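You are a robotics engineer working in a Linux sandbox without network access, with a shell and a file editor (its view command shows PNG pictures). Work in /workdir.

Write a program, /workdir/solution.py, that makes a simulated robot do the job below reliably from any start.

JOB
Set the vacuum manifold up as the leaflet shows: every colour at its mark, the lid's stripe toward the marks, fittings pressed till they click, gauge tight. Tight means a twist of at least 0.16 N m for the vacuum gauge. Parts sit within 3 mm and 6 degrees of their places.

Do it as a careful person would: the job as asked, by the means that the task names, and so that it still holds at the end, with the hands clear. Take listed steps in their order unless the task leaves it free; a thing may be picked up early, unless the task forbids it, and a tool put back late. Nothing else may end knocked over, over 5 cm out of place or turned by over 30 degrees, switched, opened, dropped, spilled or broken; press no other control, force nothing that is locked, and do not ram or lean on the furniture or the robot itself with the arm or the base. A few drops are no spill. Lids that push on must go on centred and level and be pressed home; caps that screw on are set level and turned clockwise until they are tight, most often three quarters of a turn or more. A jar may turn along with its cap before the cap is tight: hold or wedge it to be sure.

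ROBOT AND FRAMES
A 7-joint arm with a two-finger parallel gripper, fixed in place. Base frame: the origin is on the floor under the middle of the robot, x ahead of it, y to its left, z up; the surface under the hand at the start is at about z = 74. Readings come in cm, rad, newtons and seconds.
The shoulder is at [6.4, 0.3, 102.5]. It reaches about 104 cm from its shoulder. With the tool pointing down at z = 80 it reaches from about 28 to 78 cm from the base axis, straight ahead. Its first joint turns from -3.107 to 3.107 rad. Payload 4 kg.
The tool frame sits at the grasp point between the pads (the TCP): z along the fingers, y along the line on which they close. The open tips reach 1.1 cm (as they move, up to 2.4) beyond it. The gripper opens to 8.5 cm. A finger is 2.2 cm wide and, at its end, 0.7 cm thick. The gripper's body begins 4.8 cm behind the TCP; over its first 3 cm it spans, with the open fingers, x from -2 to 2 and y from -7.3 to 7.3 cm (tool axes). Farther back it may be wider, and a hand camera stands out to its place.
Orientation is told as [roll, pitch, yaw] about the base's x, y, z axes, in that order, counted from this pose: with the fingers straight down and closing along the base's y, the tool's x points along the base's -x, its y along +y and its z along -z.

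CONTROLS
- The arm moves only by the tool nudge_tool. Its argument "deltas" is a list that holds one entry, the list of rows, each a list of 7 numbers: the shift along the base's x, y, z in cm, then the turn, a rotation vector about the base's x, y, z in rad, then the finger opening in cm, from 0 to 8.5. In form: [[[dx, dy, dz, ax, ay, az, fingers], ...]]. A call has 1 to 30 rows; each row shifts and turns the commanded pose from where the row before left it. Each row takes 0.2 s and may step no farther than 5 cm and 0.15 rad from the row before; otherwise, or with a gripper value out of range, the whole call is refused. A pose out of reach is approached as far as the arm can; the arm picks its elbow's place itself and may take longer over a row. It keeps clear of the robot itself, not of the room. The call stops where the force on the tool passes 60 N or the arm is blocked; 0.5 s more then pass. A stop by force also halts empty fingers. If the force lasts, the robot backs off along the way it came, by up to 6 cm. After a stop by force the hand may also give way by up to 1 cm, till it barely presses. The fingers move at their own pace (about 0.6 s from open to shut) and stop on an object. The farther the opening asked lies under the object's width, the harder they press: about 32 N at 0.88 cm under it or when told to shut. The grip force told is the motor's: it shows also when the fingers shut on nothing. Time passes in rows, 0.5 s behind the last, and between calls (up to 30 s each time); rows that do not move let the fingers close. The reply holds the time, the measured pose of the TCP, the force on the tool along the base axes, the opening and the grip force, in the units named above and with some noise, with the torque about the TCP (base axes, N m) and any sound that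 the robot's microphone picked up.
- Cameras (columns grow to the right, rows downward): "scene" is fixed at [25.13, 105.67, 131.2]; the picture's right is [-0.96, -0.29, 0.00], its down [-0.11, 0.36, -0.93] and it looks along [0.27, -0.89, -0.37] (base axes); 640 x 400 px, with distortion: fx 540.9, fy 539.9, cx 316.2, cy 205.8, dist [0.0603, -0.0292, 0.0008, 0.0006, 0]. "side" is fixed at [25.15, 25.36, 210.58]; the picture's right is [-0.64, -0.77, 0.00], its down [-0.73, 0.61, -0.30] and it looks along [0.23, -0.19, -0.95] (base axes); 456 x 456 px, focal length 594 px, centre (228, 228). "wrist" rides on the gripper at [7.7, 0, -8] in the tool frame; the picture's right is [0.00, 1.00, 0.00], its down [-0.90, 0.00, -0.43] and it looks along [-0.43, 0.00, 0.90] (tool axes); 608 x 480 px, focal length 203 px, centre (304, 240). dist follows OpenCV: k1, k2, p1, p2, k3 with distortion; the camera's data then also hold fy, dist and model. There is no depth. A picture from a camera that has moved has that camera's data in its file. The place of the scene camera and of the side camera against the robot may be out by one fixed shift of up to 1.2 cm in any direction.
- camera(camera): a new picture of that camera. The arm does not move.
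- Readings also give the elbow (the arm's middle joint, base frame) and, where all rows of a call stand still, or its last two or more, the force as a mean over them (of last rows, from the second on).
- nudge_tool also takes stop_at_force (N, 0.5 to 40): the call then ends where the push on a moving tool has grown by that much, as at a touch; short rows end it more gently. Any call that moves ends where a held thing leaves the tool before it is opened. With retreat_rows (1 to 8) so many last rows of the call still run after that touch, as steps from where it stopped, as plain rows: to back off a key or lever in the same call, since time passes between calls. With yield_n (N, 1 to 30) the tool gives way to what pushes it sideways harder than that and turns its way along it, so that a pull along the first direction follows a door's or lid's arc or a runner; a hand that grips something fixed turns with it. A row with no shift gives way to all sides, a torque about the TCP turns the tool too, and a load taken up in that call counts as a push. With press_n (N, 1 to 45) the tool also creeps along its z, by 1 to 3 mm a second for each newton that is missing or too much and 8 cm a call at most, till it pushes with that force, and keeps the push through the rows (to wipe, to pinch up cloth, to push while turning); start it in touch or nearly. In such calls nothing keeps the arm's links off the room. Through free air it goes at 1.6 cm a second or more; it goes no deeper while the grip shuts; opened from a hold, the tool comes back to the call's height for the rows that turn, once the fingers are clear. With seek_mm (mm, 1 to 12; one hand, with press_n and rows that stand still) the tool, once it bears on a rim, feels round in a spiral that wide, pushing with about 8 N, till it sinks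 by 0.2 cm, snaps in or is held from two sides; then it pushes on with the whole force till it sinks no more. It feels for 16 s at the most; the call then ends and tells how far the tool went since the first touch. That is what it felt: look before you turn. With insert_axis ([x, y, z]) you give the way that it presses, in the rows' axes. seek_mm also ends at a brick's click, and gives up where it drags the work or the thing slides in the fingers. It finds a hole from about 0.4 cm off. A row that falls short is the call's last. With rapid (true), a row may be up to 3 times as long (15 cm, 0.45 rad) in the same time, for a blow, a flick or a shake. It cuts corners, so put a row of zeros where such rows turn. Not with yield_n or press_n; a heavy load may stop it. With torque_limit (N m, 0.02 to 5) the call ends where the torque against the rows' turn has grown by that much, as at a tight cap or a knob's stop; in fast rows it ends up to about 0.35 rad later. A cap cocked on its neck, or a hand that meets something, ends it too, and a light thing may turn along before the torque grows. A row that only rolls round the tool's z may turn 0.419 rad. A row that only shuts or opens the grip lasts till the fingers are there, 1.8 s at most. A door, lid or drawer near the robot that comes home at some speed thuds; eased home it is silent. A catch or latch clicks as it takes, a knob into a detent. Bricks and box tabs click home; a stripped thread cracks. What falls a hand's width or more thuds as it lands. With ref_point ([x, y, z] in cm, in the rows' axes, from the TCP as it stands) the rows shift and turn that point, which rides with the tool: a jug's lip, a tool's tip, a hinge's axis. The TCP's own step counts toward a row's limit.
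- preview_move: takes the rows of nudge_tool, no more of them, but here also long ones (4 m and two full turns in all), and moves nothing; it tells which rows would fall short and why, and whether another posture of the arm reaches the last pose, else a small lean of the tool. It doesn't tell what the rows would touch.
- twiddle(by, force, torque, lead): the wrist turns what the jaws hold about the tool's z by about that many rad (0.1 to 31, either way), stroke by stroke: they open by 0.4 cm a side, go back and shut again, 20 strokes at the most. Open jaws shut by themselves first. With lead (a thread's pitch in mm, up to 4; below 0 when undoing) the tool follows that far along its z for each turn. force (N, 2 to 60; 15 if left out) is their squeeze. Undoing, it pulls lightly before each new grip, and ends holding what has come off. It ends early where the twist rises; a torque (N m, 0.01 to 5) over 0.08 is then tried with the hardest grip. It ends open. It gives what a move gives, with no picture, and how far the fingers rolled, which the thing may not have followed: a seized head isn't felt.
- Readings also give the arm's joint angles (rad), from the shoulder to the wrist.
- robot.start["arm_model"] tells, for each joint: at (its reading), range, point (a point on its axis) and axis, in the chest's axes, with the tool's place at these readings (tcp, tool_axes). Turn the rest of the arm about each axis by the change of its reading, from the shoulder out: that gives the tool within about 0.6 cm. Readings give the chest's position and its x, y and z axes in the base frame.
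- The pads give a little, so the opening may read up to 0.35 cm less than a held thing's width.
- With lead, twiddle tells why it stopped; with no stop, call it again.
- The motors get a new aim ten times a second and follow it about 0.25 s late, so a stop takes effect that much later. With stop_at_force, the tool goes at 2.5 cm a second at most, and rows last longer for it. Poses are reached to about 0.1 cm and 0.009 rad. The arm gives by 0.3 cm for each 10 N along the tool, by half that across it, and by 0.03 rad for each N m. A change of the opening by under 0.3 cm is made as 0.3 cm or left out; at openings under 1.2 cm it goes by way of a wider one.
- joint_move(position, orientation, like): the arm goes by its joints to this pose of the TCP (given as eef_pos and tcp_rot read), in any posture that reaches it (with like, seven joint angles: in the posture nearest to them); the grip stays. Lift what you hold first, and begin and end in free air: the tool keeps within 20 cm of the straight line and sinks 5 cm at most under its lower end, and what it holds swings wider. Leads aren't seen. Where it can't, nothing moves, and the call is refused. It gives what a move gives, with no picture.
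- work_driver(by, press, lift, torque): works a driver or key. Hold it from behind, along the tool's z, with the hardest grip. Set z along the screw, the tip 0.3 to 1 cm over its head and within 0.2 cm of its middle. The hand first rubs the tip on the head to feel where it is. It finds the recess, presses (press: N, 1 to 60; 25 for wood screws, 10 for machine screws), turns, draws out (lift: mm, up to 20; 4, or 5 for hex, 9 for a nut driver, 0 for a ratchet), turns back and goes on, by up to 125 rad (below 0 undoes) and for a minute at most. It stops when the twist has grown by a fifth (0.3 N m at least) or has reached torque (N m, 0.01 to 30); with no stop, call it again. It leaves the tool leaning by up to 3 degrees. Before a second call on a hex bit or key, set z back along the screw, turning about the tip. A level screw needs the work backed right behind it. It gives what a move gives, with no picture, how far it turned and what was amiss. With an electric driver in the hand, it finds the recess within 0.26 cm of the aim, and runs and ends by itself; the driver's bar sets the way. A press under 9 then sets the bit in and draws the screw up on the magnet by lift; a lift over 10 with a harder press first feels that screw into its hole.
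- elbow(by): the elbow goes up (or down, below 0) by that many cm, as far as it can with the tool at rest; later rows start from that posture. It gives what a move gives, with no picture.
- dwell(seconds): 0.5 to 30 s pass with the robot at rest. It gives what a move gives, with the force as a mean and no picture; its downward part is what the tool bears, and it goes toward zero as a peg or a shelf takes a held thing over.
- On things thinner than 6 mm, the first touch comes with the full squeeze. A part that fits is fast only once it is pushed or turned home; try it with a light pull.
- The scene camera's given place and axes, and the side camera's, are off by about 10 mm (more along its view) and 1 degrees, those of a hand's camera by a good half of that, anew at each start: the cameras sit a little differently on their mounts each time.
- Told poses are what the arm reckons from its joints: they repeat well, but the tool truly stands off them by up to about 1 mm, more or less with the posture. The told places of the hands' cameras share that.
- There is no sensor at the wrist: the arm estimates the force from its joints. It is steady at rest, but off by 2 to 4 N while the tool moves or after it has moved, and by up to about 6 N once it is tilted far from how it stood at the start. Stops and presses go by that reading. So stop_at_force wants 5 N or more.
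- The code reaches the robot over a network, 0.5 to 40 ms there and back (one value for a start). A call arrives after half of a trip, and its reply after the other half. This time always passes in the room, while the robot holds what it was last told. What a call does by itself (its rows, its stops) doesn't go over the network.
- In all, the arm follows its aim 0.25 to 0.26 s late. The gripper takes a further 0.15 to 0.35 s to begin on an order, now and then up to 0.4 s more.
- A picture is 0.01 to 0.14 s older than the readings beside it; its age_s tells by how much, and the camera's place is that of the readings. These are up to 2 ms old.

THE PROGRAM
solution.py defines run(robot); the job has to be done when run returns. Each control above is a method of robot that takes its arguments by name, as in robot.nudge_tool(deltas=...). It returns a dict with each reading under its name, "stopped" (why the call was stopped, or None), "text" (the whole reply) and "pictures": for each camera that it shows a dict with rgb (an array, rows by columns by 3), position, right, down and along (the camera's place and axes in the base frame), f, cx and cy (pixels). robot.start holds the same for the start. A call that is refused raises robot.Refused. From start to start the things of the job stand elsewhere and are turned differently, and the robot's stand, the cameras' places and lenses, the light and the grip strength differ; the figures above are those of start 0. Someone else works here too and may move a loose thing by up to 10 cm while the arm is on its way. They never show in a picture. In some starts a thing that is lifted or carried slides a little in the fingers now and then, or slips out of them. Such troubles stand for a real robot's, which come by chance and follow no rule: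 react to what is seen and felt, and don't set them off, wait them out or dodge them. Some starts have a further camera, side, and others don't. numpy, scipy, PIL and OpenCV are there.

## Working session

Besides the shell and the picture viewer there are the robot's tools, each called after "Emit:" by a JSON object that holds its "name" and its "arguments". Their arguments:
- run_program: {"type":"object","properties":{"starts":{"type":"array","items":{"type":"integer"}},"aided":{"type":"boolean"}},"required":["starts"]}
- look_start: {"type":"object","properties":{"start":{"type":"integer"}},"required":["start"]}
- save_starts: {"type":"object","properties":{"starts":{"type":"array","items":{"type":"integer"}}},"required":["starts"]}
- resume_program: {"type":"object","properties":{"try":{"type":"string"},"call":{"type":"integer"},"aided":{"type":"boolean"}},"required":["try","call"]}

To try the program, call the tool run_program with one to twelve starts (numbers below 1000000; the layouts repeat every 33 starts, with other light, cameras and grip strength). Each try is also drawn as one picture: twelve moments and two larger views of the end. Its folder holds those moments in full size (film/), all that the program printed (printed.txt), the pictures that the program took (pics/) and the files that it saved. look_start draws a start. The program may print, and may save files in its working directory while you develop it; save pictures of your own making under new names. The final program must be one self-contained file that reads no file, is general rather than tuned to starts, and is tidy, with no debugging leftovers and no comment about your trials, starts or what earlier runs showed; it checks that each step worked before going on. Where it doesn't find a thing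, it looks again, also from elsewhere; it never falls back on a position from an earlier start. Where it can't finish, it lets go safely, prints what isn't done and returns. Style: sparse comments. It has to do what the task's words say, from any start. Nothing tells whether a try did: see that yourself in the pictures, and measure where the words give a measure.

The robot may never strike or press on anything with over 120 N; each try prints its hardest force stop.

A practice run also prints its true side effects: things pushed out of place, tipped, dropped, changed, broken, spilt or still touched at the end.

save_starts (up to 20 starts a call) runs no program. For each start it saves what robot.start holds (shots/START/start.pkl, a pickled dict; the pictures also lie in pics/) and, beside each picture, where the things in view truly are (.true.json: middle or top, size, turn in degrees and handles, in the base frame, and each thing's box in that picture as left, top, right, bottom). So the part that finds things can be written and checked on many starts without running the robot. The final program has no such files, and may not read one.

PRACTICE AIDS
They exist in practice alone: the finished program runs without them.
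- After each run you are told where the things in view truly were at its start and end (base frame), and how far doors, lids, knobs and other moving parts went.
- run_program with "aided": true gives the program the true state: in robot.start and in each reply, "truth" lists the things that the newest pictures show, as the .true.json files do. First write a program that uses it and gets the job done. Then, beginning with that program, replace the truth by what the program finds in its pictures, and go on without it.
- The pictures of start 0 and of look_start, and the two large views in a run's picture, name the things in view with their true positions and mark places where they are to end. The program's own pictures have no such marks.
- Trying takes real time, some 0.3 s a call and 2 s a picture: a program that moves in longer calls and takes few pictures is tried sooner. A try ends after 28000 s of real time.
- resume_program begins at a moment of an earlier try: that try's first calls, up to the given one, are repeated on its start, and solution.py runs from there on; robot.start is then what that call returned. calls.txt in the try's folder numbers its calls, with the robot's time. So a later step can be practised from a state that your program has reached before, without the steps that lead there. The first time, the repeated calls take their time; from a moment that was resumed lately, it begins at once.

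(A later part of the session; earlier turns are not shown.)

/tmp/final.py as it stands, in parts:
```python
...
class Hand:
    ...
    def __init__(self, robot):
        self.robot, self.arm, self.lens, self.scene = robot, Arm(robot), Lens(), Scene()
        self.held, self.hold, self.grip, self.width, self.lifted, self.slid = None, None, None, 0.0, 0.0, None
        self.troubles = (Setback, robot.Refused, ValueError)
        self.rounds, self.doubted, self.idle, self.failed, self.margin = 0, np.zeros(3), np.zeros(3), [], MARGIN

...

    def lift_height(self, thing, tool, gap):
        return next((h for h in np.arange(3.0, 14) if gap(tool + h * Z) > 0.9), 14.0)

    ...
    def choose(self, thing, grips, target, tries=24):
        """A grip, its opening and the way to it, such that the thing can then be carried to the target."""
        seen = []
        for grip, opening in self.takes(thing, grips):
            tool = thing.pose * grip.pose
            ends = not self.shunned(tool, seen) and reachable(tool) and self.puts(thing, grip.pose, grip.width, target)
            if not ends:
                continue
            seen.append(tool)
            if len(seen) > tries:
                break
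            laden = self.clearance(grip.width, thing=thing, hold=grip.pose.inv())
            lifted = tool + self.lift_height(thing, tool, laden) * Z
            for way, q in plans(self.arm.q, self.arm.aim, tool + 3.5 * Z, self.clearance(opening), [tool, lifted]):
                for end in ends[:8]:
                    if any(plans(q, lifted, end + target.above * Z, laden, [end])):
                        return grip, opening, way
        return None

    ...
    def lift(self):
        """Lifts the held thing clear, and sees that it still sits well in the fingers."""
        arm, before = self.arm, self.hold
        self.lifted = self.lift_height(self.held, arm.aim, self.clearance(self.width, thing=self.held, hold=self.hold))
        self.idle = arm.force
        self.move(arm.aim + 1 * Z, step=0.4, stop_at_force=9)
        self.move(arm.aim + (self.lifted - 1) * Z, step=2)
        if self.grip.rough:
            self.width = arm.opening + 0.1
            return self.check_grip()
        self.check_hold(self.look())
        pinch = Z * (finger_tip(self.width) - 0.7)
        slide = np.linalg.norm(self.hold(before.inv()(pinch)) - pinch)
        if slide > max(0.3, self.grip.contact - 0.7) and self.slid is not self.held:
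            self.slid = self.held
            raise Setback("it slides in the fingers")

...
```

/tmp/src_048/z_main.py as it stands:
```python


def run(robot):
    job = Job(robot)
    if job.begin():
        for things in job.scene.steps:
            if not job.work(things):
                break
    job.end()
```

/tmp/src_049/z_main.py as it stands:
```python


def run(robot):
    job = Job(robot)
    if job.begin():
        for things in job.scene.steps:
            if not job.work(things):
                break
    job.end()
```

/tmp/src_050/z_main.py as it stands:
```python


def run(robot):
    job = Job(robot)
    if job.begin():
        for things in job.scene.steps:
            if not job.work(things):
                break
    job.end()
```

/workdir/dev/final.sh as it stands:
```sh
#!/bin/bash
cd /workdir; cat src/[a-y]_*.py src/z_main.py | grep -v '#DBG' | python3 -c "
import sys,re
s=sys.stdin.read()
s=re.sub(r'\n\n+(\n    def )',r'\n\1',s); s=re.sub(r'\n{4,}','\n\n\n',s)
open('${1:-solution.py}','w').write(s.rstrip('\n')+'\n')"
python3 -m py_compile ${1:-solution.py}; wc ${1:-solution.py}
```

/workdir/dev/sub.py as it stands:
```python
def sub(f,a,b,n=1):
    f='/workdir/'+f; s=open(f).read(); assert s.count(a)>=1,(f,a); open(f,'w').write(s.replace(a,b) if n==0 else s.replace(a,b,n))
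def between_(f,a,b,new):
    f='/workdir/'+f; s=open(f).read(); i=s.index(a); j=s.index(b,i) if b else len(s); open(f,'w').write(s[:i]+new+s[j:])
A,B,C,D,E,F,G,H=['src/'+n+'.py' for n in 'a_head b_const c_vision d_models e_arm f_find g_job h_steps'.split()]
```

```bash
cd /workdir; sed -n 1090,1597p /tmp/final.py
```

```text
# ---------------------------------------------------------------- finding things

def blobs(view, kind, least=6):
    """Picture centres and areas of the patches of one kind of surface."""
    mask = ((view.share(kind) > 127) & (view.free > 0)).astype(np.uint8)
    _, _, stats, centres = cv2.connectedComponentsWithStats(mask)
    keep = np.nonzero(stats[1:, 4] >= least)[0] + 1
    return centres[keep], stats[keep, 4]


def find_tank(views):
    guesses = []
    for view in views:
        spots = {c: view.on_plane(blobs(view, c)[0], TABLE + MARK_Z) for c in COLOURS}
        x = dict(zip(ORDER, PLACES))
        for a, b in combinations(COLOURS, 2):
            for p in spots[a]:
                for q in spots[b][np.abs(np.linalg.norm(spots[b] - p, axis=1) / (x[b] - x[a]) - 1) < 0.12]:
                    pose = flat((p + q) / 2, heading(q - p)) * Pose((-(x[a] + x[b]) / 2, -MARK_Y, -MARK_Z))
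                    miss = [np.linalg.norm(spots[c] - pose((x[c], MARK_Y, MARK_Z)), axis=1).min(initial=1.0) for c in COLOURS]
                    guesses.append((sum(miss), pose, view))
    fits = [fit_flat(MARKS, pose, [view], reaches=(5, 3, 2)) for _, pose, view in sorted(guesses, key=lambda g: g[0])[:6]]
    best = max(fits, key=lambda f: f.score * min(f.count, 100), default=None)
    return best.pose if best and best.score > 0.35 else None


def calibrate(lens, tank, views):
    """Refines the camera's place on the tool, and the tank's pose, from views of the marks; the tool may stand a little off in each.
    Gives that pose, and whether the views agree."""
    for _ in range(3):
        seen = {}
        for view in views:
            own = fit_flat(MARKS, tank, [view], rise=0.5, spin=0.05, reaches=(12, 8, 5, 3, 2))
            points, uv, normal, owner = outline(MARKS, own.pose, view)
            if own.score > 0.4 and len(uv) > 40:
                offset, strength = find_edges(MARKS, view, uv, normal, owner, 2.5)
                k = strength > 0.5
                seen[view] = points[k], (uv + normal * offset[:, None])[k], normal[k], np.array([mark.centre for mark in MARKS])[owner[k]]
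        sigma = np.r_[0.7, 0.7, 0.9, [0.012] * 3, 9, 9, 1, 0.05, 0.05, [0.05] * 3 * len(seen)]

        def solve(x):
            return MOUNT * Pose(x[:3], turn(x[3:6])), tank.moved(np.r_[x[6:8], 0, 0, 0, x[8]])

        def misses(x):
            mount, pose = solve(x)
            for (view, (points, uv, normal, middle)), slip in zip(seen.items(), x[11:].reshape(-1, 3)):
                points = middle + (points - middle) * (1 + x[9], 1 + x[10], 1)
                yield ((view.project(pose(points), view.tool * mount + slip)[0] - uv) * normal).sum(1)

        def residuals(x):
            miss = np.concatenate([[], *misses(x)])
            return np.r_[x / sigma, miss * np.sqrt(2 / (1 + np.hypot(1, 2 * miss)))]

        x = least_squares(residuals, 0 * sigma, x_scale=sigma.clip(max=1)).x
        agreed = all(np.abs(miss).mean() < 0.8 for miss in misses(x)) and np.abs(x[11:]).max(initial=0) < 0.3
        lens.mount, tank = solve(x)
        for view in views:
            view.draw_gripper()
    return tank, agreed and len(seen) >= np.clip(len(views) - 1, 3, 5)


def consensus(views, kind, points, blur=0.0, least=1, blockers=()):
    """How well the views that see each point agree on a kind of surface there; nan where too few see it."""
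    total, count = np.zeros(points.shape[:-1]), np.zeros(points.shape[:-1])
    for view in views:
        image = view.share(kind)
        if blur:
            image = cv2.GaussianBlur(image, (0, 0), blur * view.f / max(view.eye.p[2] - TABLE - 2, 8))
        seen = view.sees(points, blockers)
        total += look_up(image, view.project(points)[0]) * seen / 255
        count += seen
    return np.where(count >= least, total / np.maximum(count, 1), np.nan)


class Ground:
    """The table top as the views show it: how far it extends, and where it is bare."""

    def __init__(self, views):
        cells = lattice(np.arange(20.0, 112), np.arange(-90.0, 85), [TABLE])[:, :, 0]
        bare = (np.nan_to_num(consensus(views, "table", cells)) > 0.55).astype(np.uint8)
        _, labels, stats, _ = cv2.connectedComponentsWithStats(cv2.morphologyEx(bare, cv2.MORPH_OPEN, np.ones((3, 3), np.uint8)))
        self.bare = cells[(labels > 0) & (stats[labels, 4] > 0.1 * stats[1:, 4].max())]
        self.edges = ConvexHull(self.bare[:, :2]).equations

    def margin(self, points):
        return -(points[..., :2] @ self.edges[:, :2].T + self.edges[:, 2]).max(-1)


def sweep(thing, views, area, ground, blockers=()):
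    """The best few places for a large flat thing within an area (x0, x1, y0, y1)."""
    cells = lattice(np.arange(area[0] - 14, area[1] + 14, 0.5), np.arange(area[2] - 14, area[3] + 14, 0.5), [TABLE])[:, :, 0]
    on_table = ground.margin(cells) > -1.5
    maps = {(kind, z): np.where(on_table, np.nan_to_num(consensus(views, kind, cells + z * Z, blockers=blockers), nan=0.25), kind == "table").astype(np.float32)
            for kind, z in {probe[:2] for probe in thing.probes}}
    best = []
    for yaw in deg(np.arange(-thing.facing, thing.facing, 5)):
        score = 0
        for kind, z, weight, points in thing.probes:
            offsets = np.round(points @ turn(Z * yaw)[:2, :2].T * 2).astype(int)
            r = np.abs(offsets).max()
            kernel = np.zeros((2 * r + 1, 2 * r + 1), np.float32)
            np.add.at(kernel, tuple((offsets + r).T), weight / len(points))
            score = score + cv2.filter2D(maps[kind, z], -1, kernel, borderType=cv2.BORDER_CONSTANT)
        score = np.where(on_table & (cells[..., 0] > area[0]), score, -9)
        at = np.unravel_index(score.argmax(), score.shape)
        best.append((score[at], flat(cells[at] + thing.floor * Z, yaw)))
    return [pose for _, pose in sorted(best, key=lambda b: -b[0])[:6]]


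def unexplained(view, kind, solids, ground, fronts=()):
    """The view's patches of one kind, without the room beyond the table and without the given solids, except where `fronts` cover these."""
    rows, columns = view.free.shape
    pixels = lattice(np.arange(1.5, rows, 4), np.arange(1.5, columns, 4))[..., ::-1]
    mask = cv2.resize(((ground.margin(view.on_plane(pixels, TABLE)) > 0) | (kind in HUES)).astype(np.uint8), (columns, rows))
    for solid in [*solids, *fronts]:
        uv, depth = view.project(solid.pose(corners(-solid.half - 0.25, solid.half + 0.25)))
        if depth.max() > 1:
            cv2.fillConvexPoly(mask, cv2.convexHull(np.clip(uv, -3e4, 3e4).astype(np.int32)), int(solid in fronts))
    rest = copy(view)
    rest.free = view.free * mask
    rest.maps = {kind: view.share(kind) * rest.free}
    return rest


def seeds(views, kind, area, ground, taken, blockers, blur, count):
    """Points in space where the views agree on a patch of one kind of surface."""
    step, height = (0.6, 9.5 if kind in HUES else 6.5) if area[3] - area[2] > 45 else (0.45, 21)
    points = lattice(np.arange(area[0], area[1], step), np.arange(area[2], area[3], step), TABLE + np.arange(0.6, height, step)).reshape(-1, 3)
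    points = points[(ground.margin(points) > -1.5) & (np.hypot(points[:, 0], points[:, 1]) < REACH)]
    points = points[np.nan_to_num(consensus(views, kind, points, blur, 2)) > 0.12]
    for solid in taken:
        points = points[solid.distance(points) > 0.15]
    score = np.nan_to_num(consensus(views, kind, points, blur, 2, blockers))
    if kind not in HUES:
        score -= np.nan_to_num(consensus(views, kind, points, 3 * blur, 2, blockers)) * 0.7
    score *= 1 - 1 / np.maximum(sum(view.sees(points, blockers) for view in views), 1)
    out = []
    while len(out) < count and score.max(initial=0) > 0.08:
        out.append(points[score.argmax()])
        score[np.linalg.norm((points - out[-1]) * (1, 1, 0.5), axis=1) < 1.2 + blur] = 0
    return out


def best_views(views, point, blockers=(), count=3):
    """The nearest views that see a point."""
    views = sorted((v for v in views if v.sees(point[None], blockers)[0]), key=lambda v: np.linalg.norm(v.eye.p - point))
    return views[:count]


def in_the_way(blockers, views, point, radius):
    around = point + np.r_[corners([-radius] * 3, [radius] * 3) * 0.7, np.eye(3) * radius, -np.eye(3) * radius, [(0, 0, 0)]]
    return [box for box in blockers if any(box.hides(around, view.eye.p).any() for view in views) or box.distance(point) < radius]


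def fit_lying(thing, pose, views, shift=0.6, **more):
    middle = pose(thing.pivot)
    return fit(thing.model, lambda x: flat(middle + (*x[:2], 0), x[2]) * Pose(-middle) * pose * flat((0, 0, 0), x[3]), [shift, shift, 0.3, thing.spin], views, **more)


def refine(thing, pose, views, blockers=(), reaches=(4, 3, 2, 1.5)):
    if isinstance(thing, (PartsTray, LidTray, Tank)):
        return fit_flat(thing.model, pose, views, reaches=reaches, blockers=blockers, play=0.5)

    def fitted(start, steps, **more):
        return fit_free(thing.model, start, views, thing.pivot, spin=thing.spin, reaches=steps, blockers=blockers, **more)

    loose = dict(play=1.2) if isinstance(thing, Lid) else {}
    result = fitted(pose, reaches, **loose)
    if len(reaches) < 3:
        return result
    if thing.keys:
        loose = dict(shift=1e-3, play=1.5)
        result = fitted(result.pose, (3, 2, 1.5), **loose)
    if between(result.pose.R[:, 2], Z) < 0.06:
        plumb = thing.plumb(result.pose)
        floors = [z for z in (TABLE, TABLE + TRAY_TOP) if abs(plumb.p[2] - z) < 0.35 and not thing.keys]
        if floors:
            plumb = fit_flat(thing.model, plumb + (floors[0] - plumb.p[2]) * Z, views, rise=0.02, reaches=reaches[-3:], blockers=blockers, **loose)
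        else:
            plumb = fitted(plumb, reaches[-3:], tilt=1e-4, **loose)
        result = plumb if plumb.score > 0.87 * result.score else result
    elif thing.keys and abs(result.pose.R[2, 2]) < 0.55:
        middle = result.pose(thing.pivot)
        laid = thing.laid(result.pose, TABLE + TRAY_TOP * (middle[2] > TABLE + thing.radius + 0.6))
        if abs(laid(thing.pivot)[2] - middle[2]) < 0.5:
            lying = fit_lying(thing, laid, views, reaches=(5, 3, 2), blockers=blockers)
            lying = fit_lying(thing, lying.pose, views, 1e-3, reaches=(3, 2, 1.5), blockers=blockers, play=1.5)
            result = lying if lying.score > (0.88 + 0.25 * between(laid.R[:, 2], result.pose.R[:, 2])) * result.score else result
    if thing.keys:
        result.score = np.sqrt(result.edges * ramp(likeness(thing, result.pose.p[None], result.pose.R[None, :, 2], views, blockers, 0.05)[0], 0.6, 0.95))
    return result


def along_row(thing, result, views, blockers=()):
    """A fit of the lid or rack, or a better one a few holes farther along."""
    others = [refine(thing, result.pose * Pose((3.3 * k, 0, 0)), views, blockers, (5, 3, 2, 1.5)) for k in (-2, -1, 1, 2)]
    return max([result] + others, key=merit)


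def merit(result):
    return result.score * min(1, result.count / 50) if result.pose.p[2] > TABLE - 1 else 0


def likeness(thing, origins, axes, views, blockers, doubt=1.0):
    """For many poses of a round thing, how well its colours are seen on it and are absent beside it."""
    total, weight = np.zeros(len(origins)), 1e-6
    for view in views:
        ray = view.eye.p - origins - thing.pivot[2] * axes
        side = np.cross(axes, ray)
        angle = np.round(np.arctan2(np.linalg.norm(side, axis=1), (axes * ray).sum(1)) / SIGHT_ANGLES[1]).astype(int)
        side /= np.linalg.norm(side, axis=1, keepdims=True) + 1e-9
        frames = np.stack([np.cross(side, axes), side, axes], 1)
        for kind, wanted, local, weights in thing.samples:
            points = origins[:, None] + local @ frames
            seen = view.sees(points, blockers) * weights[angle]
            share = view.match(kind, view.project(points)[0])
            unseen = doubt * (weights[angle] - seen + 0.15 * weights.max(0)).sum(1)
            total = total + (seen * np.where(wanted, share, 1 - share)).sum(1) + 0.62 * unseen
            weight = weight + seen.sum(1) + unseen
    return total / weight


def guess_at(thing, seed, key, views, blockers):
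    """Likely poses of a round thing that has its point `key` near the seed, with their likeness."""
    axes = np.array([level(yaw) * np.cos(deg(pitch)) + Z * np.sin(deg(pitch)) for pitch in thing.pitches
                     for yaw in np.arange(0, 2 * PI, PI / 12 if abs(pitch) < 90 else 7)])
    middles = np.tile(seed, (len(axes), 1))
    rng = np.random.default_rng(0)
    for spread, keep, brood in ((1.0, 16, 12), (0.7, 10, 30), (0.35, 6, 30)):
        middles, axes = np.repeat(middles, brood, 0), np.repeat(axes, brood, 0)
        shake = rng.normal(size=(2, len(axes), 3)) * spread * (np.arange(len(axes)) % brood > 0)[:, None]
        middles, axes = middles + 0.3 * shake[0], axes + 0.12 * shake[1]
        axes /= np.linalg.norm(axes, axis=1, keepdims=True)
        origins = middles - key[2] * axes
        score = likeness(thing, origins, axes, views, blockers) - (np.minimum(origins[:, 2], middles[:, 2] - thing.radius / 2) < TABLE - 0.2)
        chosen = []
        while len(chosen) < keep:
            chosen.append((score.max(), score.argmax()))
            score = np.where(axes @ axes[chosen[-1][1]] > np.cos(0.3), score - 1, score)
        middles, axes = middles[[k for _, k in chosen]], axes[[k for _, k in chosen]]
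    guesses = [(s, Pose(m - key[2] * a, align(Z, a + 1e-6 * X))) for (s, _), m, a in zip(chosen, middles, axes)]
    standing = [(s, pose) for s, pose in guesses[3:] if pose.R[2, 2] > 0.95 and s > guesses[0][0] - 0.06]
    return [(s, pose) for s, pose in guesses[:3] if s > guesses[0][0] - 0.04] + standing[:1]


def fit_at(thing, seed, key, views, blockers, poses=None):
    """The best fit of a small thing that has its point `key` near the seed."""
    views = best_views(views, seed + 0.4 * Z, blockers, 4)
    if len(views) < 2:
        return Fit(Pose(), 0, 0)
    blockers = in_the_way(blockers, views, seed, thing.length * 0.7)
    poses = poses or [pose for _, pose in guess_at(thing, seed, key, views, blockers)]
    rolls = [Pose(R=turn(Z * a)) for a in np.arange(0, 6.2, PI / 3 if thing.spin > 0.1 else 7)]
    rough = [refine(thing, pose * roll, views[:3], blockers, (5, 3)) for pose in poses for roll in rolls]
    return max((refine(thing, f.pose, views[:3], blockers, (4, 3, 2, 1.5)) for f in sorted(rough, key=merit)[-2:]), key=merit)


def match_wing(thing, view, place):
    """The pose of a standing stopcock that is seen from close above, by the outline of its coloured body and wing."""
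    middle = place + thing.pivot
    centre = view.project(middle)[0]
    rgb, free, share = (cv2.warpAffine(image, np.c_[4 * np.eye(2), 128 - 4 * centre], (256, 256), flags=cv2.INTER_CUBIC)
                        for image in (view.rgb, view.free.astype(np.float32), view.share(thing.colour)))
    grey = rgb.mean(2, keepdims=True)
    chroma = (rgb - grey) / (grey + 0.05)
    chroma -= np.median(chroma, (0, 1))
    tint = np.average(chroma[88:-88, 88:-88].reshape(-1, 3), 0, share[88:-88, 88:-88].ravel() + 1e-3)
    image = np.clip((chroma @ tint - np.linalg.norm(np.cross(chroma, tint), axis=2)) / (tint @ tint), 0, 1).astype(np.float32)

    def match(yaw):
        drawing = np.zeros((192, 192), np.float32)
        for shape in (thing.model[k] for k in (1, 3, 2)):
            uv = (view.project(flat(place, yaw)(shape.points))[0] - centre) * 4 + 96
            cv2.fillConvexPoly(drawing, cv2.convexHull(np.int32(np.round(uv * 16))), float(shape.kind == thing.colour), shift=4)
        drawing = cv2.GaussianBlur(drawing, (0, 0), 3.5) * free[32:-32, 32:-32]
        _, score, _, at = cv2.minMaxLoc(cv2.matchTemplate(image, drawing, cv2.TM_CCOEFF_NORMED))
        return score, yaw, *at

    rough = max(map(match, deg(np.arange(0, 360, 10))))[1]
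    fine = np.array([match(rough + a) for a in deg(np.arange(-10, 11))])
    score, yaw, *at = np.average(fine, 0, np.exp((fine[:, 0] - fine[:, 0].max()) / 0.002))
    return Fit(flat(view.on_plane(centre + (np.array(at) - 32) / 4, middle[2]) - thing.pivot, yaw), score, 100)


def band_vote(tube, pose, views):
    """How clearly the best side views show a standing tube's colour at this pose."""
    votes = [0.0]
    for view in views:
        ray = unit(pose.inv()(view.eye.p) - tube.pivot)
        points = pose([0.75 * level(heading(ray) + a) + z * Z for a in (-0.7, 0, 0.7) for z in (5.5, 6.2, 6.9)])
        if ray[2] < 0.97 and view.sees(points).all():
            votes.append(float(view.match(tube.colour, view.project(points)[0]).mean()))
    return np.mean(sorted(votes)[-max(2, len(votes) // 2):])


class Port:
    """Where a narrow hole in a round boss may lie, judged by taps that bear on its rim, sink into it or slide off its outer edge."""

    spots = lattice(*[np.linspace(-1.2, 1.2, 61)] * 2, [0])[:, :, 0]

    def __init__(self, sight):
        self.expected = (4 + (self.spots @ sight / 0.14) ** 2 + (self.spots @ np.cross(Z, sight) / 0.09) ** 2) ** -3
        self.touches, self.testing = [], False

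    def sinks(self, point):
        """For each place of the hole, the chances that a tap at the point sinks into it, and beside its boss."""
        distance = np.linalg.norm((self.spots - point)[..., :2], axis=2)
        return 0.95 * ramp(distance, 0.16, 0.03), 0.95 * ramp(distance, 0.58, 0.76)

    def next_tap(self, touch):
        """The best point for the next tap, or None if this touch is in the hole."""
        def spread(chance, kernel):
            return cv2.filter2D(chance, -1, kernel - kernel[0, 0], borderType=cv2.BORDER_CONSTANT) + kernel[0, 0]

        def entropy(p):
            return -p * np.log(p) - (1 - p) * np.log(1 - p)

        def best(value):
            return self.spots.reshape(-1, 3)[value.argmax()]

        self.touches.append(touch)
        rim, chance = np.median([t[2] for t in self.touches if t[2] > LUER - 0.22] or [LUER - 0.15]), self.expected
        for touch in self.touches:
            (inside, outside), sunk = self.sinks(touch), touch[2] < rim - 0.33
            chance = chance * (0.01 + inside + outside if sunk else 0.99 - inside - outside)
            chance /= chance.sum()
        odds = sunk * (touch[2] > -0.33) * (chance * inside).sum() / (chance * outside).sum()
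        if odds > 30:
            return None
        hit, fall = self.sinks(0)
        self.testing = odds > 1 and not self.testing
        if self.testing:
            return touch + 0.3 * unit((touch - best(spread(chance * outside, hit))) * (1, 1, 0))
        if len(self.touches) < 5 or spread(chance, hit).max() > 0.3:
            return best(spread(chance, hit))
        return best(entropy(spread(chance, 0.02 + hit + fall)) - spread(chance, entropy(0.02 + hit + fall)))


class Target:
    """Poses to set a thing at, the height to come in at, and how far short of them it may be let go."""

    def __init__(self, poses, above=4.0, spare=0.0):
        self.poses, self.above, self.spare = poses, above, spare


class Seat:
    """A place on a parent thing: the point where a thing's origin ends, and how deep it sinks to get there."""

    def __init__(self, parent, point, depth, yaws=deg(np.arange(0, 360, 15)), spare=0.0):
        self.parent, self.point, self.depth, self.yaws, self.spare = parent, point, depth, yaws, spare
        self.seen = Pose()  # the parent as seen from just over the seat, in its own frame

    @property
    def ready(self):
        return self.parent.done or not self.parent.seat

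    @property
    def pose(self):
        parent = self.parent.pose * self.seen
        return flat(parent(self.point), parent.yaw)

    def target(self):
        return Target([self.pose * flat((0, 0, 0), yaw) for yaw in self.yaws], self.depth + 1.6, self.spare)

    def holds(self, thing, pose):
        if not self.ready:
            return False
        off = pose(thing.pivot) - self.pose(thing.pivot)
        turned = len(self.yaws) < 3 and np.abs(wrap(pose.yaw - self.pose.yaw - np.array(self.yaws))).min() > 0.06
        return pose.R[2, 2] > 0.93 and np.hypot(*off[:2]) < 0.5 and -0.9 < off[2] < 0.45 and not turned


class Scene:
    """All the things of the job and where they were last seen."""

    def __init__(self):
        self.tank, self.leaflet, self.parts_tray, self.lid_tray = Tank("tank"), Leaflet("leaflet"), PartsTray("parts tray"), LidTray("lid tray")
        self.gauge, self.rack, self.lid, self.plug = Gauge("gauge"), Rack("rack"), Lid("lid"), Plug("plug")
        self.tubes, self.stopcocks, self.columns = ([kind(c) for c in COLOURS] for kind in (Tube, Stopcock, Column))
        self.things = [self.tank, self.leaflet, self.parts_tray, self.lid, self.rack, self.lid_tray, self.gauge, *self.tubes, *self.columns, *self.stopcocks, self.plug]
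        self.ground = None
        x = dict(zip(ORDER, PLACES))
        self.gauge.seat = Seat(self.tank, GAUGE_PORT - 0.5 * Z, 0.5)
        self.rack.seat = Seat(self.tank, (0, 0, TANK_FLOOR), RIM_Z - TANK_FLOOR, (0, PI))
        self.lid.seat = Seat(self.tank, (0, 0, RIM_Z - LIP), LIP, (0,))
        for tube in self.tubes:
            tube.seat = Seat(self.rack, (x[tube.colour], 0, 0.35), RACK_TOP - 0.35, spare=1.6)
        for fitting in self.stopcocks + [self.plug]:
            fitting.seat = Seat(self.lid, (x[fitting.colour], 0, PORT_TOP - LUER), LUER)
        for column, stopcock in zip(self.columns, self.stopcocks):
            column.seat = Seat(stopcock, (0, 0, stopcock.length - LUER), LUER)
        self.steps = [[self.gauge], [self.rack], self.tubes, [self.lid], self.stopcocks + [self.plug], self.columns[:]]

    @property
    def lying(self):
        return [t for t in self.things if t.keys and t.pose and not t.upright]

    def solids(self, *without):
        return [solid for t in self.things if (t.pose or t.last) and t not in without for solid in t.solids(t.pose or t.last)]

    def blockers(self, *without):
        return [solid for t in self.things if t.pose and t not in without for solid in t.opaque(t.pose)]

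    def obstacles(self, *without):
        return Obstacles(self.solids(*without))

    def unseen(self):
        """Stand-ins for a column that has not been found, as it may stand in any hole of its bar."""
        return next(([solid for slot in self.slots(t) for solid in t.solids(slot)] for t in self.columns if not (t.pose or t.last)), [])

    def place(self, thing, pose):
        """Gives a thing a new pose; what is mounted on it goes along."""
        for other in self.things:
            if other.rides_on(thing) and other is not thing:
                other.pose = pose * (thing.pose.inv() * other.pose)
        thing.pose = pose

    def join(self, stopcock, column):
        """Makes one thing, to go in with the stopcocks, of a stopcock and the column that is fast in it."""
        pair = Pair(stopcock)
        pair.pose = flat(column.pose.p, stopcock.pose.yaw)
        pair.seat = Seat(self.lid, stopcock.seat.point - pair.below.p, LUER, (-PI / 2,))
        self.columns.append(pair)
        for things in (self.things, *self.steps):
            things[:] = [pair if t is stopcock else t for t in things if t is not column]

    def give_way(self, thing):
        """Corrects a tray's pose by as much as a thing that lies beside one of its bars seems to sink into it."""
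        for tray in (t for t in (self.parts_tray, self.lid_tray) if t.pose and thing in self.lying):
            depth = -Obstacles(tray.opaque(tray.pose), -99).gap(thing.body)
            for pose in (tray.pose * Pose(depth * way) for way in (X, -X, Y, -Y) if 0.03 < depth < 0.55):
                if Obstacles(tray.opaque(pose), -99).gap(thing.body) > -0.03:
                    tray.pose = pose
                    break

    def refit(self, thing, views, reaches=(4, 3, 2, 1.5)):
        blockers = in_the_way(self.blockers(thing), views, thing.centre, thing.length * 0.7) if thing.keys else self.blockers(thing)
        return refine(thing, thing.pose, views, blockers, reaches)

    def credible(self, thing, result, without=(), keen=0.0):
        """Whether a fit is good, and for a small thing: whether it rests on something without sinking into it."""
        placed = (thing.keys or thing is self.lid) and thing.seat.holds(thing, result.pose) or thing in self.columns and self.slotted(thing, result.pose)
        good = merit(result) > thing.least - max(keen, 0.12 * bool(placed))
        if not good or not thing.keys:
            return good
        others = self.obstacles(thing, *without)
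        axis = result.pose(np.outer(np.linspace(0, 1, 11), Z) * thing.length)
        return others.gap(axis[6:10]) > 0.3 and others.gap(axis, 4) < thing.radius + 0.8

    def search(self, things, views, area, keen=0.0):
        """Looks for things within an area (x0, x1, y0, y1). Sets the poses of those it finds, and gives the others."""
        missing = list(things)

        def take(thing, result):
            if thing in missing and self.credible(thing, result, missing, keen):
                thing.pose = result.pose
                missing.remove(thing)

        for thing in [t for t in things if not t.keys]:
            covers = [s for t in (self.lid, self.rack) if t.pose and t not in missing and thing is self.lid_tray for s in t.opaque(t.pose)]
            poses = sweep(thing, views, area, self.ground, covers) + ([thing.seat.pose] if thing.seat else [])
            fits = [refine(thing, pose, best_views(views, pose.p, count=4), covers, (8, 6, 4, 3, 2)) for pose in poses] if thing.model else [Fit(poses[0], 1, 100)]
            best = max(fits, key=merit)
            take(thing, along_row(thing, best, best_views(views, best.pose.p, count=4)) if thing in (self.lid, self.rack) else best)
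        votes = [(band_vote(tube, slot, views), tube, slot) for tube in missing if tube in self.tubes for slot in self.slots(tube)]
        for vote, tube, slot in sorted(votes, key=lambda v: -v[0]):
            take(tube, Fit(slot, vote, 100))
        for kind, key_of in self.keyed(missing):
            wanted = [t for t in key_of if t in missing]
            taken, blockers = self.solids(*missing), self.blockers(*missing)
            if not wanted:
                continue
            alike = self.tank.flats(kind) + (blockers if kind not in HUES else [
                s for t in self.things if t.pose and t not in missing and (t.colour == kind or t is self.leaflet) for s in t.solids(t.pose)])
            fronts = [Box(self.lid.pose, (-10.5, -2.2, LID_TOP), (10.5, 2.2, PORT_TOP))] if self.lid.done and kind == "dark" else []
            rest = [unexplained(view, kind, alike, self.ground, fronts) for view in views]
            spots = seeds(rest, kind, area, self.ground, taken, blockers, 0.5 * min(t.radius for t in wanted), 2 + len(wanted))
            fits = [[fit_at(t, seed, key_of[t], views, blockers) for seed in spots] +
                    [fit_at(t, pose(t.pivot), t.pivot, views, blockers, [pose]) for pose in self.expected(t, views, blockers)] for t in wanted]
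            choices = [[(t, f) for f in row if self.credible(t, f, missing, keen)] + [None] for t, row in zip(wanted, fits)]
            sets = [[c for c in choice if c] for choice in product(*choices)]
            apart = [s for s in sets if all(np.linalg.norm(f.pose(key_of[t]) - g.pose(key_of[u])) > 1.2 for (t, f), (u, g) in combinations(s, 2))]
            for thing, result in max(apart, key=lambda s: sum(merit(f) - 0.25 + 0.08 * t.stays(f.pose) for t, f in s)):
                take(thing, result)
        return missing

    def slots(self, thing):
        """The poses in which a small thing can stand in the holes of its tray."""
        tray = self.lid_tray if thing in (self.plug, self.gauge) else self.parts_tray
        return [tray.pose * Pose(point) for point in thing.slots if tray.pose]

    def slotted(self, thing, pose):
        return pose.R[2, 2] > 0.97 and any(np.linalg.norm(pose(thing.pivot) - slot(thing.pivot)) < 0.5 for slot in self.slots(thing))

    def expected(self, thing, views, blockers):
        """Those of a small thing's usual places at which the views show something like it."""
        poses = self.slots(thing) + [pose for pose in (thing.pose or thing.last, thing.seat.ready and thing.seat.pose) if pose]
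        leans = np.array([Z] + [unit(Z + 0.08 * level(a)) for a in np.arange(6) * PI / 3])
        scores = [likeness(thing, pose(0 * leans), leans @ pose.R.T, best_views(views, pose(thing.pivot), blockers), blockers, 0.05).max() for pose in poses]
        return [pose for pose, score in zip(poses, scores) if score > 0.63 or score > 0.48 and score >= sorted(scores)[-2:][0]]

    def keyed(self, things):
        """The small things in groups that share a kind of surface to look for."""
        groups = {}
        for thing in things:
            for kind, key in thing.keys:
                groups.setdefault((kind, thing is self.gauge), {})[thing] = key
        return [(kind, group) for (kind, _), group in groups.items()]
```

```bash
cd /workdir/dev; sed -n 860,868p /tmp/final.py; grep -n 'lift_height' ../src/*.py; python3 - <<'E'
from sub import *
sub(G,"def lift_height(self, thing, tool, gap):","def lift_height(self, tool, gap):")
sub(G,"self.lift_height(thing, tool, laden)","self.lift_height(tool, laden)")
sub(G,"self.lift_height(self.held, arm.aim, ","self.lift_height(arm.aim, ")
sub(G,"self.troubles = (Setback, robot.Refused, ValueError)","self.troubles = (Setback, robot.Refused, ValueError, TypeError, AttributeError, LookupError)")
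E
sed -i "s/grep -v '#DBG' |/grep -v '#DBG' | sed 's\/ as setback:\/:\/' |/" final.sh; cat final.sh; grep -n 'lift_height' *.py | head
```

```text
    def solids(self, pose):
        return [Box(pose, (-13.55, -12.55, 0), (13.55, 12.55, TRAY_TOP - GIVE))] + self.opaque(pose)

    def opaque(self, pose):
        return [Box(pose, (x - w, y - w, 0), (x + w, y + w, z)) for x, y, w, z, r in HOLDERS]


class Leaflet(Thing):
../src/g_job.py:321:    def lift_height(self, thing, tool, gap):
../src/g_job.py:340:            lifted = tool + self.lift_height(thing, tool, laden) * Z
../src/g_job.py:430:        self.lifted = self.lift_height(self.held, arm.aim, self.clearance(self.width, thing=self.held, hold=self.hold))
#!/bin/bash
cd /workdir; cat src/[a-y]_*.py src/z_main.py | grep -v '#DBG' | sed 's/ as setback:/:/' | python3 -c "
import sys,re
s=sys.stdin.read()
s=re.sub(r'\n\n+(\n    def )',r'\n\1',s); s=re.sub(r'\n{4,}','\n\n\n',s)
open('${1:-solution.py}','w').write(s.rstrip('\n')+'\n')"
python3 -m py_compile ${1:-solution.py}; wc ${1:-solution.py}
```

```bash
cd /workdir/dev; sed -i 's/for x, y, w, z, r in HOLDERS\]$/for x, y, w, z, _ in HOLDERS]/' ../src/d_models.py; grep -n 'HOLDERS' ../src/d_models.py; ./final.sh; python3 /tmp/unused.py /workdir/solution.py
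```

```text
52:HOLDERS = [(-8.5, 6.0, 1.27, 2.25, 0.27), (-8.2, -3.0, 2.06, 2.46, 0.5)]
281:    slots = [(*HOLDERS[0][:2], 1.45)]
289:    slots = [(*HOLDERS[1][:2], 1.3)]
358:    model += [s for x, y, w, z, r in HOLDERS for s in (patch(x, y, z, w, w, "lighter", on=0), hole(r, x, y, z, on=0))]
361:    probes += [("pale", z, 0.2, grid(x - w + 0.3, x + w - 0.3, y - w + 0.3, y + w - 0.3)) for x, y, w, z, _ in HOLDERS]
368:        return [Box(pose, (x - w, y - w, 0), (x + w, y + w, z)) for x, y, w, z, _ in HOLDERS]
  2608  17369 135668 solution.py
unused def run 2602
undefined set()
never loaded set()
attr never loaded set()
longest 172 9
```

Emit:
{"name": "run_program", "arguments": {"starts": [264,268,270,274,275,278,281]}}

```text
start 264: the program ran to its end; ended at 1797 s after 1104 calls; force stops 0; side effects: none; picture: runs/051_start264/film.png
truly, at the start (base frame, cm): manifold tank middle [70.7, -9.4, 79.1], turned -94.0 degrees; collection rack middle [71.8, -41.3, 79.0], turned 79.0 degrees; manifold lid middle [63.7, -44.2, 76.4], turned -94.0 degrees; red collection tube middle [71.7, 24.7, 79.2], turned -90.0 degrees; yellow collection tube middle [71.7, 12.1, 79.2], turned -90.0 degrees; green collection tube middle [71.7, 20.5, 79.2], turned -90.0 degrees; blue collection tube middle [71.7, 28.9, 79.2], turned -90.0 degrees; purple collection tube middle [71.7, 16.3, 79.2], turned -90.0 degrees; red stopcock middle [48.8, 20.8, 74.5], turned -149.0 degrees; red filter column middle [49.0, 28.2, 75.5], turned -108.0 degrees; yellow stopcock middle [53.1, 18.2, 75.6], turned -45.0 degrees; yellow filter column middle [66.5, 13.4, 75.9], turned 12.0 degrees; green stopcock middle [68.1, 22.1, 75.6], turned 59.0 degrees; green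 filter column middle [67.9, 29.9, 75.8], turned -173.0 degrees; blanking plug middle [51.6, -22.0, 74.6], turned -13.0 degrees; blue stopcock middle [48.6, 13.8, 74.5], turned -173.0 degrees
truly, at the end (base frame, cm): manifold tank middle [70.7, -9.4, 79.1], turned -94.0 degrees; collection rack middle [71.4, -6.3, 79.3], turned 86.0 degrees; manifold lid middle [71.2, -6.2, 84.9], turned -94.0 degrees; red collection tube middle [72.0, 2.0, 79.5], turned 86.0 degrees; yellow collection tube middle [71.7, -1.4, 79.5], turned 56.0 degrees; green collection tube middle [71.5, -4.7, 79.5], turned -4.0 degrees; blue collection tube middle [71.0, -11.2, 79.5], turned -49.0 degrees; purple collection tube middle [70.7, -14.5, 79.5], turned -48.0 degrees; red stopcock middle [71.4, 2.1, 87.1], turned -95.0 degrees; red filter column middle [71.7, 2.1, 91.4], turned 58.0 degrees; yellow stopcock middle [71.2, -1.2, 87.1], turned -95.0 degrees; yellow filter column middle [71.5, -1.2, 91.4], turned -134.0 degrees; green stopcock middle [71.0, -4.5, 87.1], turned -95.0 degrees; green filter column middle [71.3, -4.5, 91.4], turned 32.0 degrees; blanking plug middle [71.1, -7.8, 86.7], turned -177.0 degrees; blue stopcock middle [70.5, -11.1, 87.1], turned -94.0 degrees
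The manifold is set up.

start 268: the program ran to its end; ended at 2102 s after 1213 calls; force stops 0; side effects: none; picture: runs/051_start268/film.png
truly, at the start (base frame, cm): manifold tank middle [60.8, 5.1, 79.1], turned -91.0 degrees; collection rack middle [68.5, -31.4, 79.0], turned -127.0 degrees; manifold lid middle [55.1, -31.6, 76.4], turned -82.0 degrees; red collection tube middle [61.7, 39.7, 79.2], turned -90.0 degrees; yellow collection tube middle [61.7, 27.1, 79.2], turned -90.0 degrees; green collection tube middle [61.7, 35.5, 79.2], turned -90.0 degrees; blue collection tube middle [61.7, 43.9, 79.2], turned -90.0 degrees; purple collection tube middle [61.7, 31.3, 79.2], turned -90.0 degrees; red stopcock middle [37.5, 35.2, 74.5], turned 17.0 degrees; red filter column middle [56.9, 26.5, 75.9], turned 157.0 degrees; yellow stopcock middle [61.9, 47.7, 74.9], turned 90.0 degrees; yellow filter column middle [53.7, 43.9, 78.9], turned -90.0 degrees; green stopcock middle [50.3, 36.0, 75.6], turned -58.0 degrees; green filter column middle [57.7, 46.2, 75.9], turned -12.0 degrees; blanking plug middle [47.8, -3.5, 74.6], turned -2.0 degrees; blue stopcock middle [48.8, 41.9, 75.6], turned 2.0 degrees
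truly, at the end (base frame, cm): manifold tank middle [60.8, 5.1, 79.1], turned -91.0 degrees; collection rack middle [61.3, 8.4, 79.3], turned 89.0 degrees; manifold lid middle [61.1, 8.4, 84.9], turned -91.0 degrees; red collection tube middle [61.3, 16.7, 79.5], turned 134.0 degrees; yellow collection tube middle [61.4, 13.4, 79.5], turned -121.0 degrees; green collection tube middle [61.3, 10.1, 79.5], turned 153.0 degrees; blue collection tube middle [61.3, 3.5, 79.5], turned 74.0 degrees; purple collection tube middle [61.2, 0.1, 79.5], turned 110.0 degrees; red stopcock middle [60.9, 16.6, 87.1], turned -90.0 degrees; red filter column middle [61.2, 16.6, 91.4], turned 56.0 degrees; yellow stopcock middle [60.9, 13.3, 87.1], turned -91.0 degrees; yellow filter column middle [61.2, 13.3, 91.4], turned -74.0 degrees; green stopcock middle [60.8, 10.0, 87.1], turned -90.0 degrees; green filter column middle [61.1, 10.0, 91.4], turned -96.0 degrees; blanking plug middle [61.1, 6.7, 86.7], turned 82.0 degrees; blue stopcock middle [60.7, 3.4, 87.1], turned -91.0 degrees
The manifold is set up.

start 270: the program ran to its end; ended at 1912 s after 1146 calls; force stops 0; side effects: none; picture: runs/051_start270/film.png
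truly, at the start (base frame, cm): manifold tank middle [67.2, -9.2, 79.1], turned -91.0 degrees; collection rack middle [72.4, -38.4, 79.0], turned 95.0 degrees; manifold lid middle [61.9, -38.5, 76.4], turned 90.0 degrees; red collection tube middle [66.7, 24.7, 79.2], turned -90.0 degrees; yellow collection tube middle [66.7, 12.1, 79.2], turned -90.0 degrees; green collection tube middle [66.7, 20.5, 79.2], turned -90.0 degrees; blue collection tube middle [66.7, 28.9, 79.2], turned -90.0 degrees; purple collection tube middle [66.7, 16.3, 79.2], turned -90.0 degrees; red stopcock middle [46.7, 27.3, 75.6], turned 140.0 degrees; red filter column middle [44.3, 31.8, 74.8], turned 141.0 degrees; yellow stopcock middle [41.2, 18.5, 74.5], turned 114.0 degrees; yellow filter column middle [61.2, 28.7, 75.9], turned -10.0 degrees; green stopcock middle [46.8, 19.2, 75.6], turned 167.0 degrees; green filter column middle [41.6, 22.9, 74.8], turned 12.0 degrees; blanking plug middle [42.5, -28.9, 74.6], turned -153.0 degrees; blue stopcock middle [54.0, 19.0, 75.6], turned -150.0 degrees
truly, at the end (base frame, cm): manifold tank middle [67.2, -9.2, 79.1], turned -92.0 degrees; collection rack middle [67.6, -6.0, 79.3], turned 89.0 degrees; manifold lid middle [67.5, -6.0, 84.9], turned -91.0 degrees; red collection tube middle [67.8, 2.3, 79.5], turned -136.0 degrees; yellow collection tube middle [67.8, -1.0, 79.5], turned 119.0 degrees; green collection tube middle [67.6, -4.4, 79.5], turned -1.0 degrees; blue collection tube middle [67.5, -10.9, 79.5], turned 59.0 degrees; purple collection tube middle [67.4, -14.2, 79.5], turned -136.0 degrees; red stopcock middle [67.4, 2.2, 87.1], turned -91.0 degrees; red filter column middle [67.7, 2.2, 91.4], turned 59.0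 degrees; yellow stopcock middle [67.4, -1.1, 87.1], turned -91.0 degrees; yellow filter column middle [67.6, -1.1, 91.4], turned -30.0 degrees; green stopcock middle [67.3, -4.4, 87.1], turned -92.0 degrees; green filter column middle [67.6, -4.4, 91.4], turned 160.0 degrees; blanking plug middle [67.5, -7.7, 86.7], turned 159.0 degrees; blue stopcock middle [67.1, -11.0, 87.1], turned -93.0 degrees
The manifold is set up.

start 274: the program ran to its end; ended at 1915 s after 1127 calls; force stops 0; side effects: none; picture: runs/051_start274/film.png
truly, at the start (base frame, cm): manifold tank middle [54.8, -0.4, 79.1], turned -87.0 degrees; collection rack middle [66.6, -26.5, 78.7], turned -172.0 degrees; manifold lid middle [48.1, -31.1, 76.4], turned -86.0 degrees; red collection tube middle [56.7, 34.7, 79.2], turned -90.0 degrees; yellow collection tube middle [56.7, 22.1, 79.2], turned -90.0 degrees; green collection tube middle [56.7, 30.5, 79.2], turned -90.0 degrees; blue collection tube middle [56.7, 38.9, 79.2], turned -90.0 degrees; purple collection tube middle [56.7, 26.3, 79.2], turned -90.0 degrees; red stopcock middle [44.4, 36.1, 75.6], turned -116.0 degrees; red filter column middle [36.4, 45.3, 74.8], turned -51.0 degrees; yellow stopcock middle [43.6, 41.5, 75.6], turned 155.0 degrees; yellow filter column middle [35.5, 38.3, 75.8], turned 91.0 degrees; green stopcock middle [38.1, 26.1, 75.6], turned 10.0 degrees; green filter column middle [43.3, 31.4, 75.9], turned 171.0 degrees; blanking plug middle [39.0, -12.1, 74.6], turned -66.0 degrees; blue stopcock middle [36.8, 29.6, 75.6], turned -139.0 degrees
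truly, at the end (base frame, cm): manifold tank middle [54.8, -0.4, 79.1], turned -87.0 degrees; collection rack middle [55.0, 2.8, 79.3], turned -87.0 degrees; manifold lid middle [54.9, 2.8, 84.9], turned -87.0 degrees; red collection tube middle [54.5, 10.9, 79.5], turned 48.0 degrees; yellow collection tube middle [54.6, 7.7, 79.5], turned 138.0 degrees; green collection tube middle [54.9, 4.4, 79.5], turned -177.0 degrees; blue collection tube middle [55.3, -2.1, 79.5], turned 93.0 degrees; purple collection tube middle [55.4, -5.4, 79.5], turned -132.0 degrees; red stopcock middle [54.2, 11.0, 87.1], turned -88.0 degrees; red filter column middle [54.5, 11.0, 91.4], turned -129.0 degrees; yellow stopcock middle [54.4, 7.7, 87.1], turned -87.0 degrees; yellow filter column middle [54.6, 7.7, 91.4], turned 4.0 degrees; green stopcock middle [54.5, 4.4, 87.1], turned -87.0 degrees; green filter column middle [54.8, 4.4, 91.4], turned 1.0 degrees; blanking plug middle [55.0, 1.1, 86.7], turned -148.0 degrees; blue stopcock middle [54.9, -2.2, 87.1], turned -87.0 degrees
The manifold is set up.

start 275: the program ran to its end; ended at 2043 s after 1255 calls; force stops 0; side effects: none; picture: runs/051_start275/film.png
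truly, at the start (base frame, cm): manifold tank middle [71.7, -3.8, 79.1], turned -92.0 degrees; collection rack middle [74.5, -39.7, 79.0], turned 81.0 degrees; manifold lid middle [64.0, -34.7, 76.4], turned 102.0 degrees; red collection tube middle [71.7, 29.7, 79.2], turned -90.0 degrees; yellow collection tube middle [71.7, 17.1, 79.2], turned -90.0 degrees; green collection tube middle [71.7, 25.5, 79.2], turned -90.0 degrees; blue collection tube middle [71.7, 33.9, 79.2], turned -90.0 degrees; purple collection tube middle [71.7, 21.3, 79.2], turned -90.0 degrees; red stopcock middle [53.5, 35.1, 75.6], turned -15.0 degrees; red filter column middle [68.2, 16.9, 75.9], turned -17.0 degrees; yellow stopcock middle [61.0, 22.2, 75.7], turned -44.0 degrees; yellow filter column middle [46.0, 25.5, 74.8], turned 151.0 degrees; green stopcock middle [58.0, 27.6, 75.6], turned -156.0 degrees; green filter column middle [67.1, 35.0, 75.9], turned 156.0 degrees; blanking plug middle [53.0, -30.8, 75.7], turned -142.0 degrees; blue stopcock middle [51.5, 21.9, 75.6], turned 62.0 degrees
truly, at the end (base frame, cm): manifold tank middle [71.7, -3.8, 79.1], turned -92.0 degrees; collection rack middle [72.1, -0.5, 79.3], turned 88.0 degrees; manifold lid middle [72.1, -0.6, 84.9], turned -92.0 degrees; red collection tube middle [72.5, 7.6, 79.5], turned -2.0 degrees; yellow collection tube middle [72.3, 4.5, 79.5], turned 118.0 degrees; green collection tube middle [72.3, 1.1, 79.5], turned 178.0 degrees; blue collection tube middle [71.9, -5.4, 79.5], turned -77.0 degrees; purple collection tube middle [71.9, -8.8, 79.5], turned -137.0 degrees; red stopcock middle [72.1, 7.6, 87.1], turned -93.0 degrees; red filter column middle [72.4, 7.6, 91.4], turned 66.0 degrees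; yellow stopcock middle [71.9, 4.3, 87.1], turned -91.0 degrees; yellow filter column middle [72.2, 4.3, 91.4], turned 66.0 degrees; green stopcock middle [71.8, 1.0, 87.1], turned -92.0 degrees; green filter column middle [72.1, 1.0, 91.4], turned -96.0 degrees; blanking plug middle [72.0, -2.3, 86.7], turned -161.0 degrees; blue stopcock middle [71.6, -5.6, 87.1], turned -91.0 degrees
The manifold is set up.

start 278: the program ran to its end; ended at 1807 s after 1073 calls; force stops 0; side effects: none; picture: runs/051_start278/film.png
truly, at the start (base frame, cm): manifold tank middle [61.9, -4.7, 79.1], turned -92.0 degrees; collection rack middle [69.5, -32.7, 78.7], turned 165.0 degrees; manifold lid middle [51.4, -35.1, 76.4], turned -92.0 degrees; red collection tube middle [61.7, 29.7, 79.2], turned -90.0 degrees; yellow collection tube middle [61.7, 17.1, 79.2], turned -90.0 degrees; green collection tube middle [61.7, 25.5, 79.2], turned -90.0 degrees; blue collection tube middle [61.7, 33.9, 79.2], turned -90.0 degrees; purple collection tube middle [61.7, 21.3, 79.2], turned -90.0 degrees; red stopcock middle [35.9, 30.2, 74.5], turned 167.0 degrees; red filter column middle [38.9, 22.8, 75.2], turned -159.0 degrees; yellow stopcock middle [59.6, 40.3, 74.6], turned -69.0 degrees; yellow filter column middle [49.2, 28.2, 75.9], turned -48.0 degrees; green stopcock middle [39.4, 26.8, 74.8], turned 176.0 degrees; green filter column middle [57.5, 20.1, 75.9], turned 174.0 degrees; blanking plug middle [49.9, -9.7, 74.6], turned 132.0 degrees; blue stopcock middle [56.4, 41.2, 74.5], turned -116.0 degrees
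truly, at the end (base frame, cm): manifold tank middle [61.8, -4.7, 79.1], turned -92.0 degrees; collection rack middle [62.3, -1.6, 79.3], turned -92.0 degrees; manifold lid middle [62.2, -1.5, 84.9], turned -92.0 degrees; red collection tube middle [62.6, 6.8, 79.5], turned -137.0 degrees; yellow collection tube middle [62.6, 3.4, 79.5], turned 58.0 degrees; green collection tube middle [62.5, 0.0, 79.5], turned 178.0 degrees; blue collection tube middle [62.2, -6.6, 79.5], turned 87.0 degrees; purple collection tube middle [62.1, -9.7, 79.5], turned -136.0 degrees; red stopcock middle [62.3, 6.7, 87.1], turned -92.0 degrees; red filter column middle [62.6, 6.7, 91.4], turned 92.0 degrees; yellow stopcock middle [62.1, 3.4, 87.1], turned -91.0 degrees; yellow filter column middle [62.4, 3.4, 91.4], turned -104.0 degrees; green stopcock middle [62.0, 0.1, 87.1], turned -93.0 degrees; green filter column middle [62.3, 0.1, 91.4], turned 59.0 degrees; blanking plug middle [62.2, -3.2, 86.7], turned -167.0 degrees; blue stopcock middle [61.8, -6.5, 87.1], turned -91.0 degrees
The manifold is set up.

start 281: the program ran to its end; ended at 2045 s after 1207 calls; force stops 0; side effects: none; picture: runs/051_start281/film.png
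truly, at the start (base frame, cm): manifold tank middle [55.8, 4.8, 79.1], turned -103.0 degrees; collection rack middle [61.5, -28.2, 79.0], turned -115.0 degrees; manifold lid middle [50.1, -29.3, 76.4], turned -96.0 degrees; red collection tube middle [56.7, 39.7, 79.2], turned -90.0 degrees; yellow collection tube middle [56.7, 27.1, 79.2], turned -90.0 degrees; green collection tube middle [56.7, 35.5, 79.2], turned -90.0 degrees; blue collection tube middle [56.7, 43.9, 79.2], turned -90.0 degrees; purple collection tube middle [56.7, 31.3, 79.2], turned -90.0 degrees; red stopcock middle [52.1, 32.7, 75.6], turned 14.0 degrees; red filter column middle [42.8, 40.8, 75.9], turned -91.0 degrees; yellow stopcock middle [34.2, 42.5, 74.7], turned 111.0 degrees; yellow filter column middle [53.1, 46.2, 75.9], turned -13.0 degrees; green stopcock middle [30.3, 33.9, 74.5], turned 168.0 degrees; green filter column middle [43.7, 34.0, 75.9], turned 116.0 degrees; blanking plug middle [35.6, -1.1, 74.6], turned -12.0 degrees; blue stopcock middle [34.5, 28.3, 74.5], turned -39.0 degrees
truly, at the end (base frame, cm): manifold tank middle [55.8, 4.7, 79.1], turned -103.0 degrees; collection rack middle [56.9, 7.9, 79.3], turned 77.0 degrees; manifold lid middle [56.7, 7.8, 84.9], turned -103.0 degrees; red collection tube middle [58.7, 15.9, 79.5], turned -148.0 degrees; yellow collection tube middle [57.9, 12.8, 79.5], turned -82.0 degrees; green collection tube middle [57.3, 9.5, 79.5], turned 167.0 degrees; blue collection tube middle [55.8, 3.0, 79.5], turned 62.0 degrees; purple collection tube middle [55.0, -0.1, 79.5], turned 122.0 degrees; red stopcock middle [58.3, 15.9, 87.1], turned -103.0 degrees; red filter column middle [58.5, 15.8, 91.4], turned -19.0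 degrees; yellow stopcock middle [57.5, 12.7, 87.1], turned -102.0 degrees; yellow filter column middle [57.8, 12.6, 91.4], turned -158.0 degrees; green stopcock middle [56.8, 9.5, 87.1], turned -103.0 degrees; green filter column middle [57.1, 9.4, 91.4], turned 121.0 degrees; blanking plug middle [56.3, 6.2, 86.7], turned 143.0 degrees; blue stopcock middle [55.3, 3.0, 87.1], turned -102.0 degrees
The manifold is set up.
```

```bash
cd /workdir; cp solution.py /tmp/final_051.py; cp -r src /tmp/src_051; ls runs/051_start264 runs/051_start264/film; ls runs/051_start264/pics | tail -4; tail -5 runs/051_start264/calls.txt; python3 - <<'E'
from PIL import Image
import glob
ims=[]
for d in sorted(glob.glob('runs/051_*')):
    im=Image.open(d+'/film.png'); print(im.size)
E
```

```text
runs/051_start264:
calls.txt
film
film.png
pics
printed.txt
solution.py

runs/051_start264/film:
00_0s.png
01_50s.png
02_102s.png
03_146s.png
04_338s.png
05_476s.png
06_589s.png
07_806s.png
08_1111s.png
09_1450s.png
10_1607s.png
11_1797s.png
982_wrist.json
982_wrist.png
984_wrist.json
984_wrist.png
1100 1788.9 s nudge_tool
1101 1789.6 s nudge_tool
1102 1791.6 s nudge_tool
1103 1795.2 s joint_move
1104 1797.1 s nudge_tool
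(1280, 1000)
(1280, 1000)
(1280, 1000)
(1280, 1000)
(1280, 1000)
(1280, 1000)
(1280, 1000)
```

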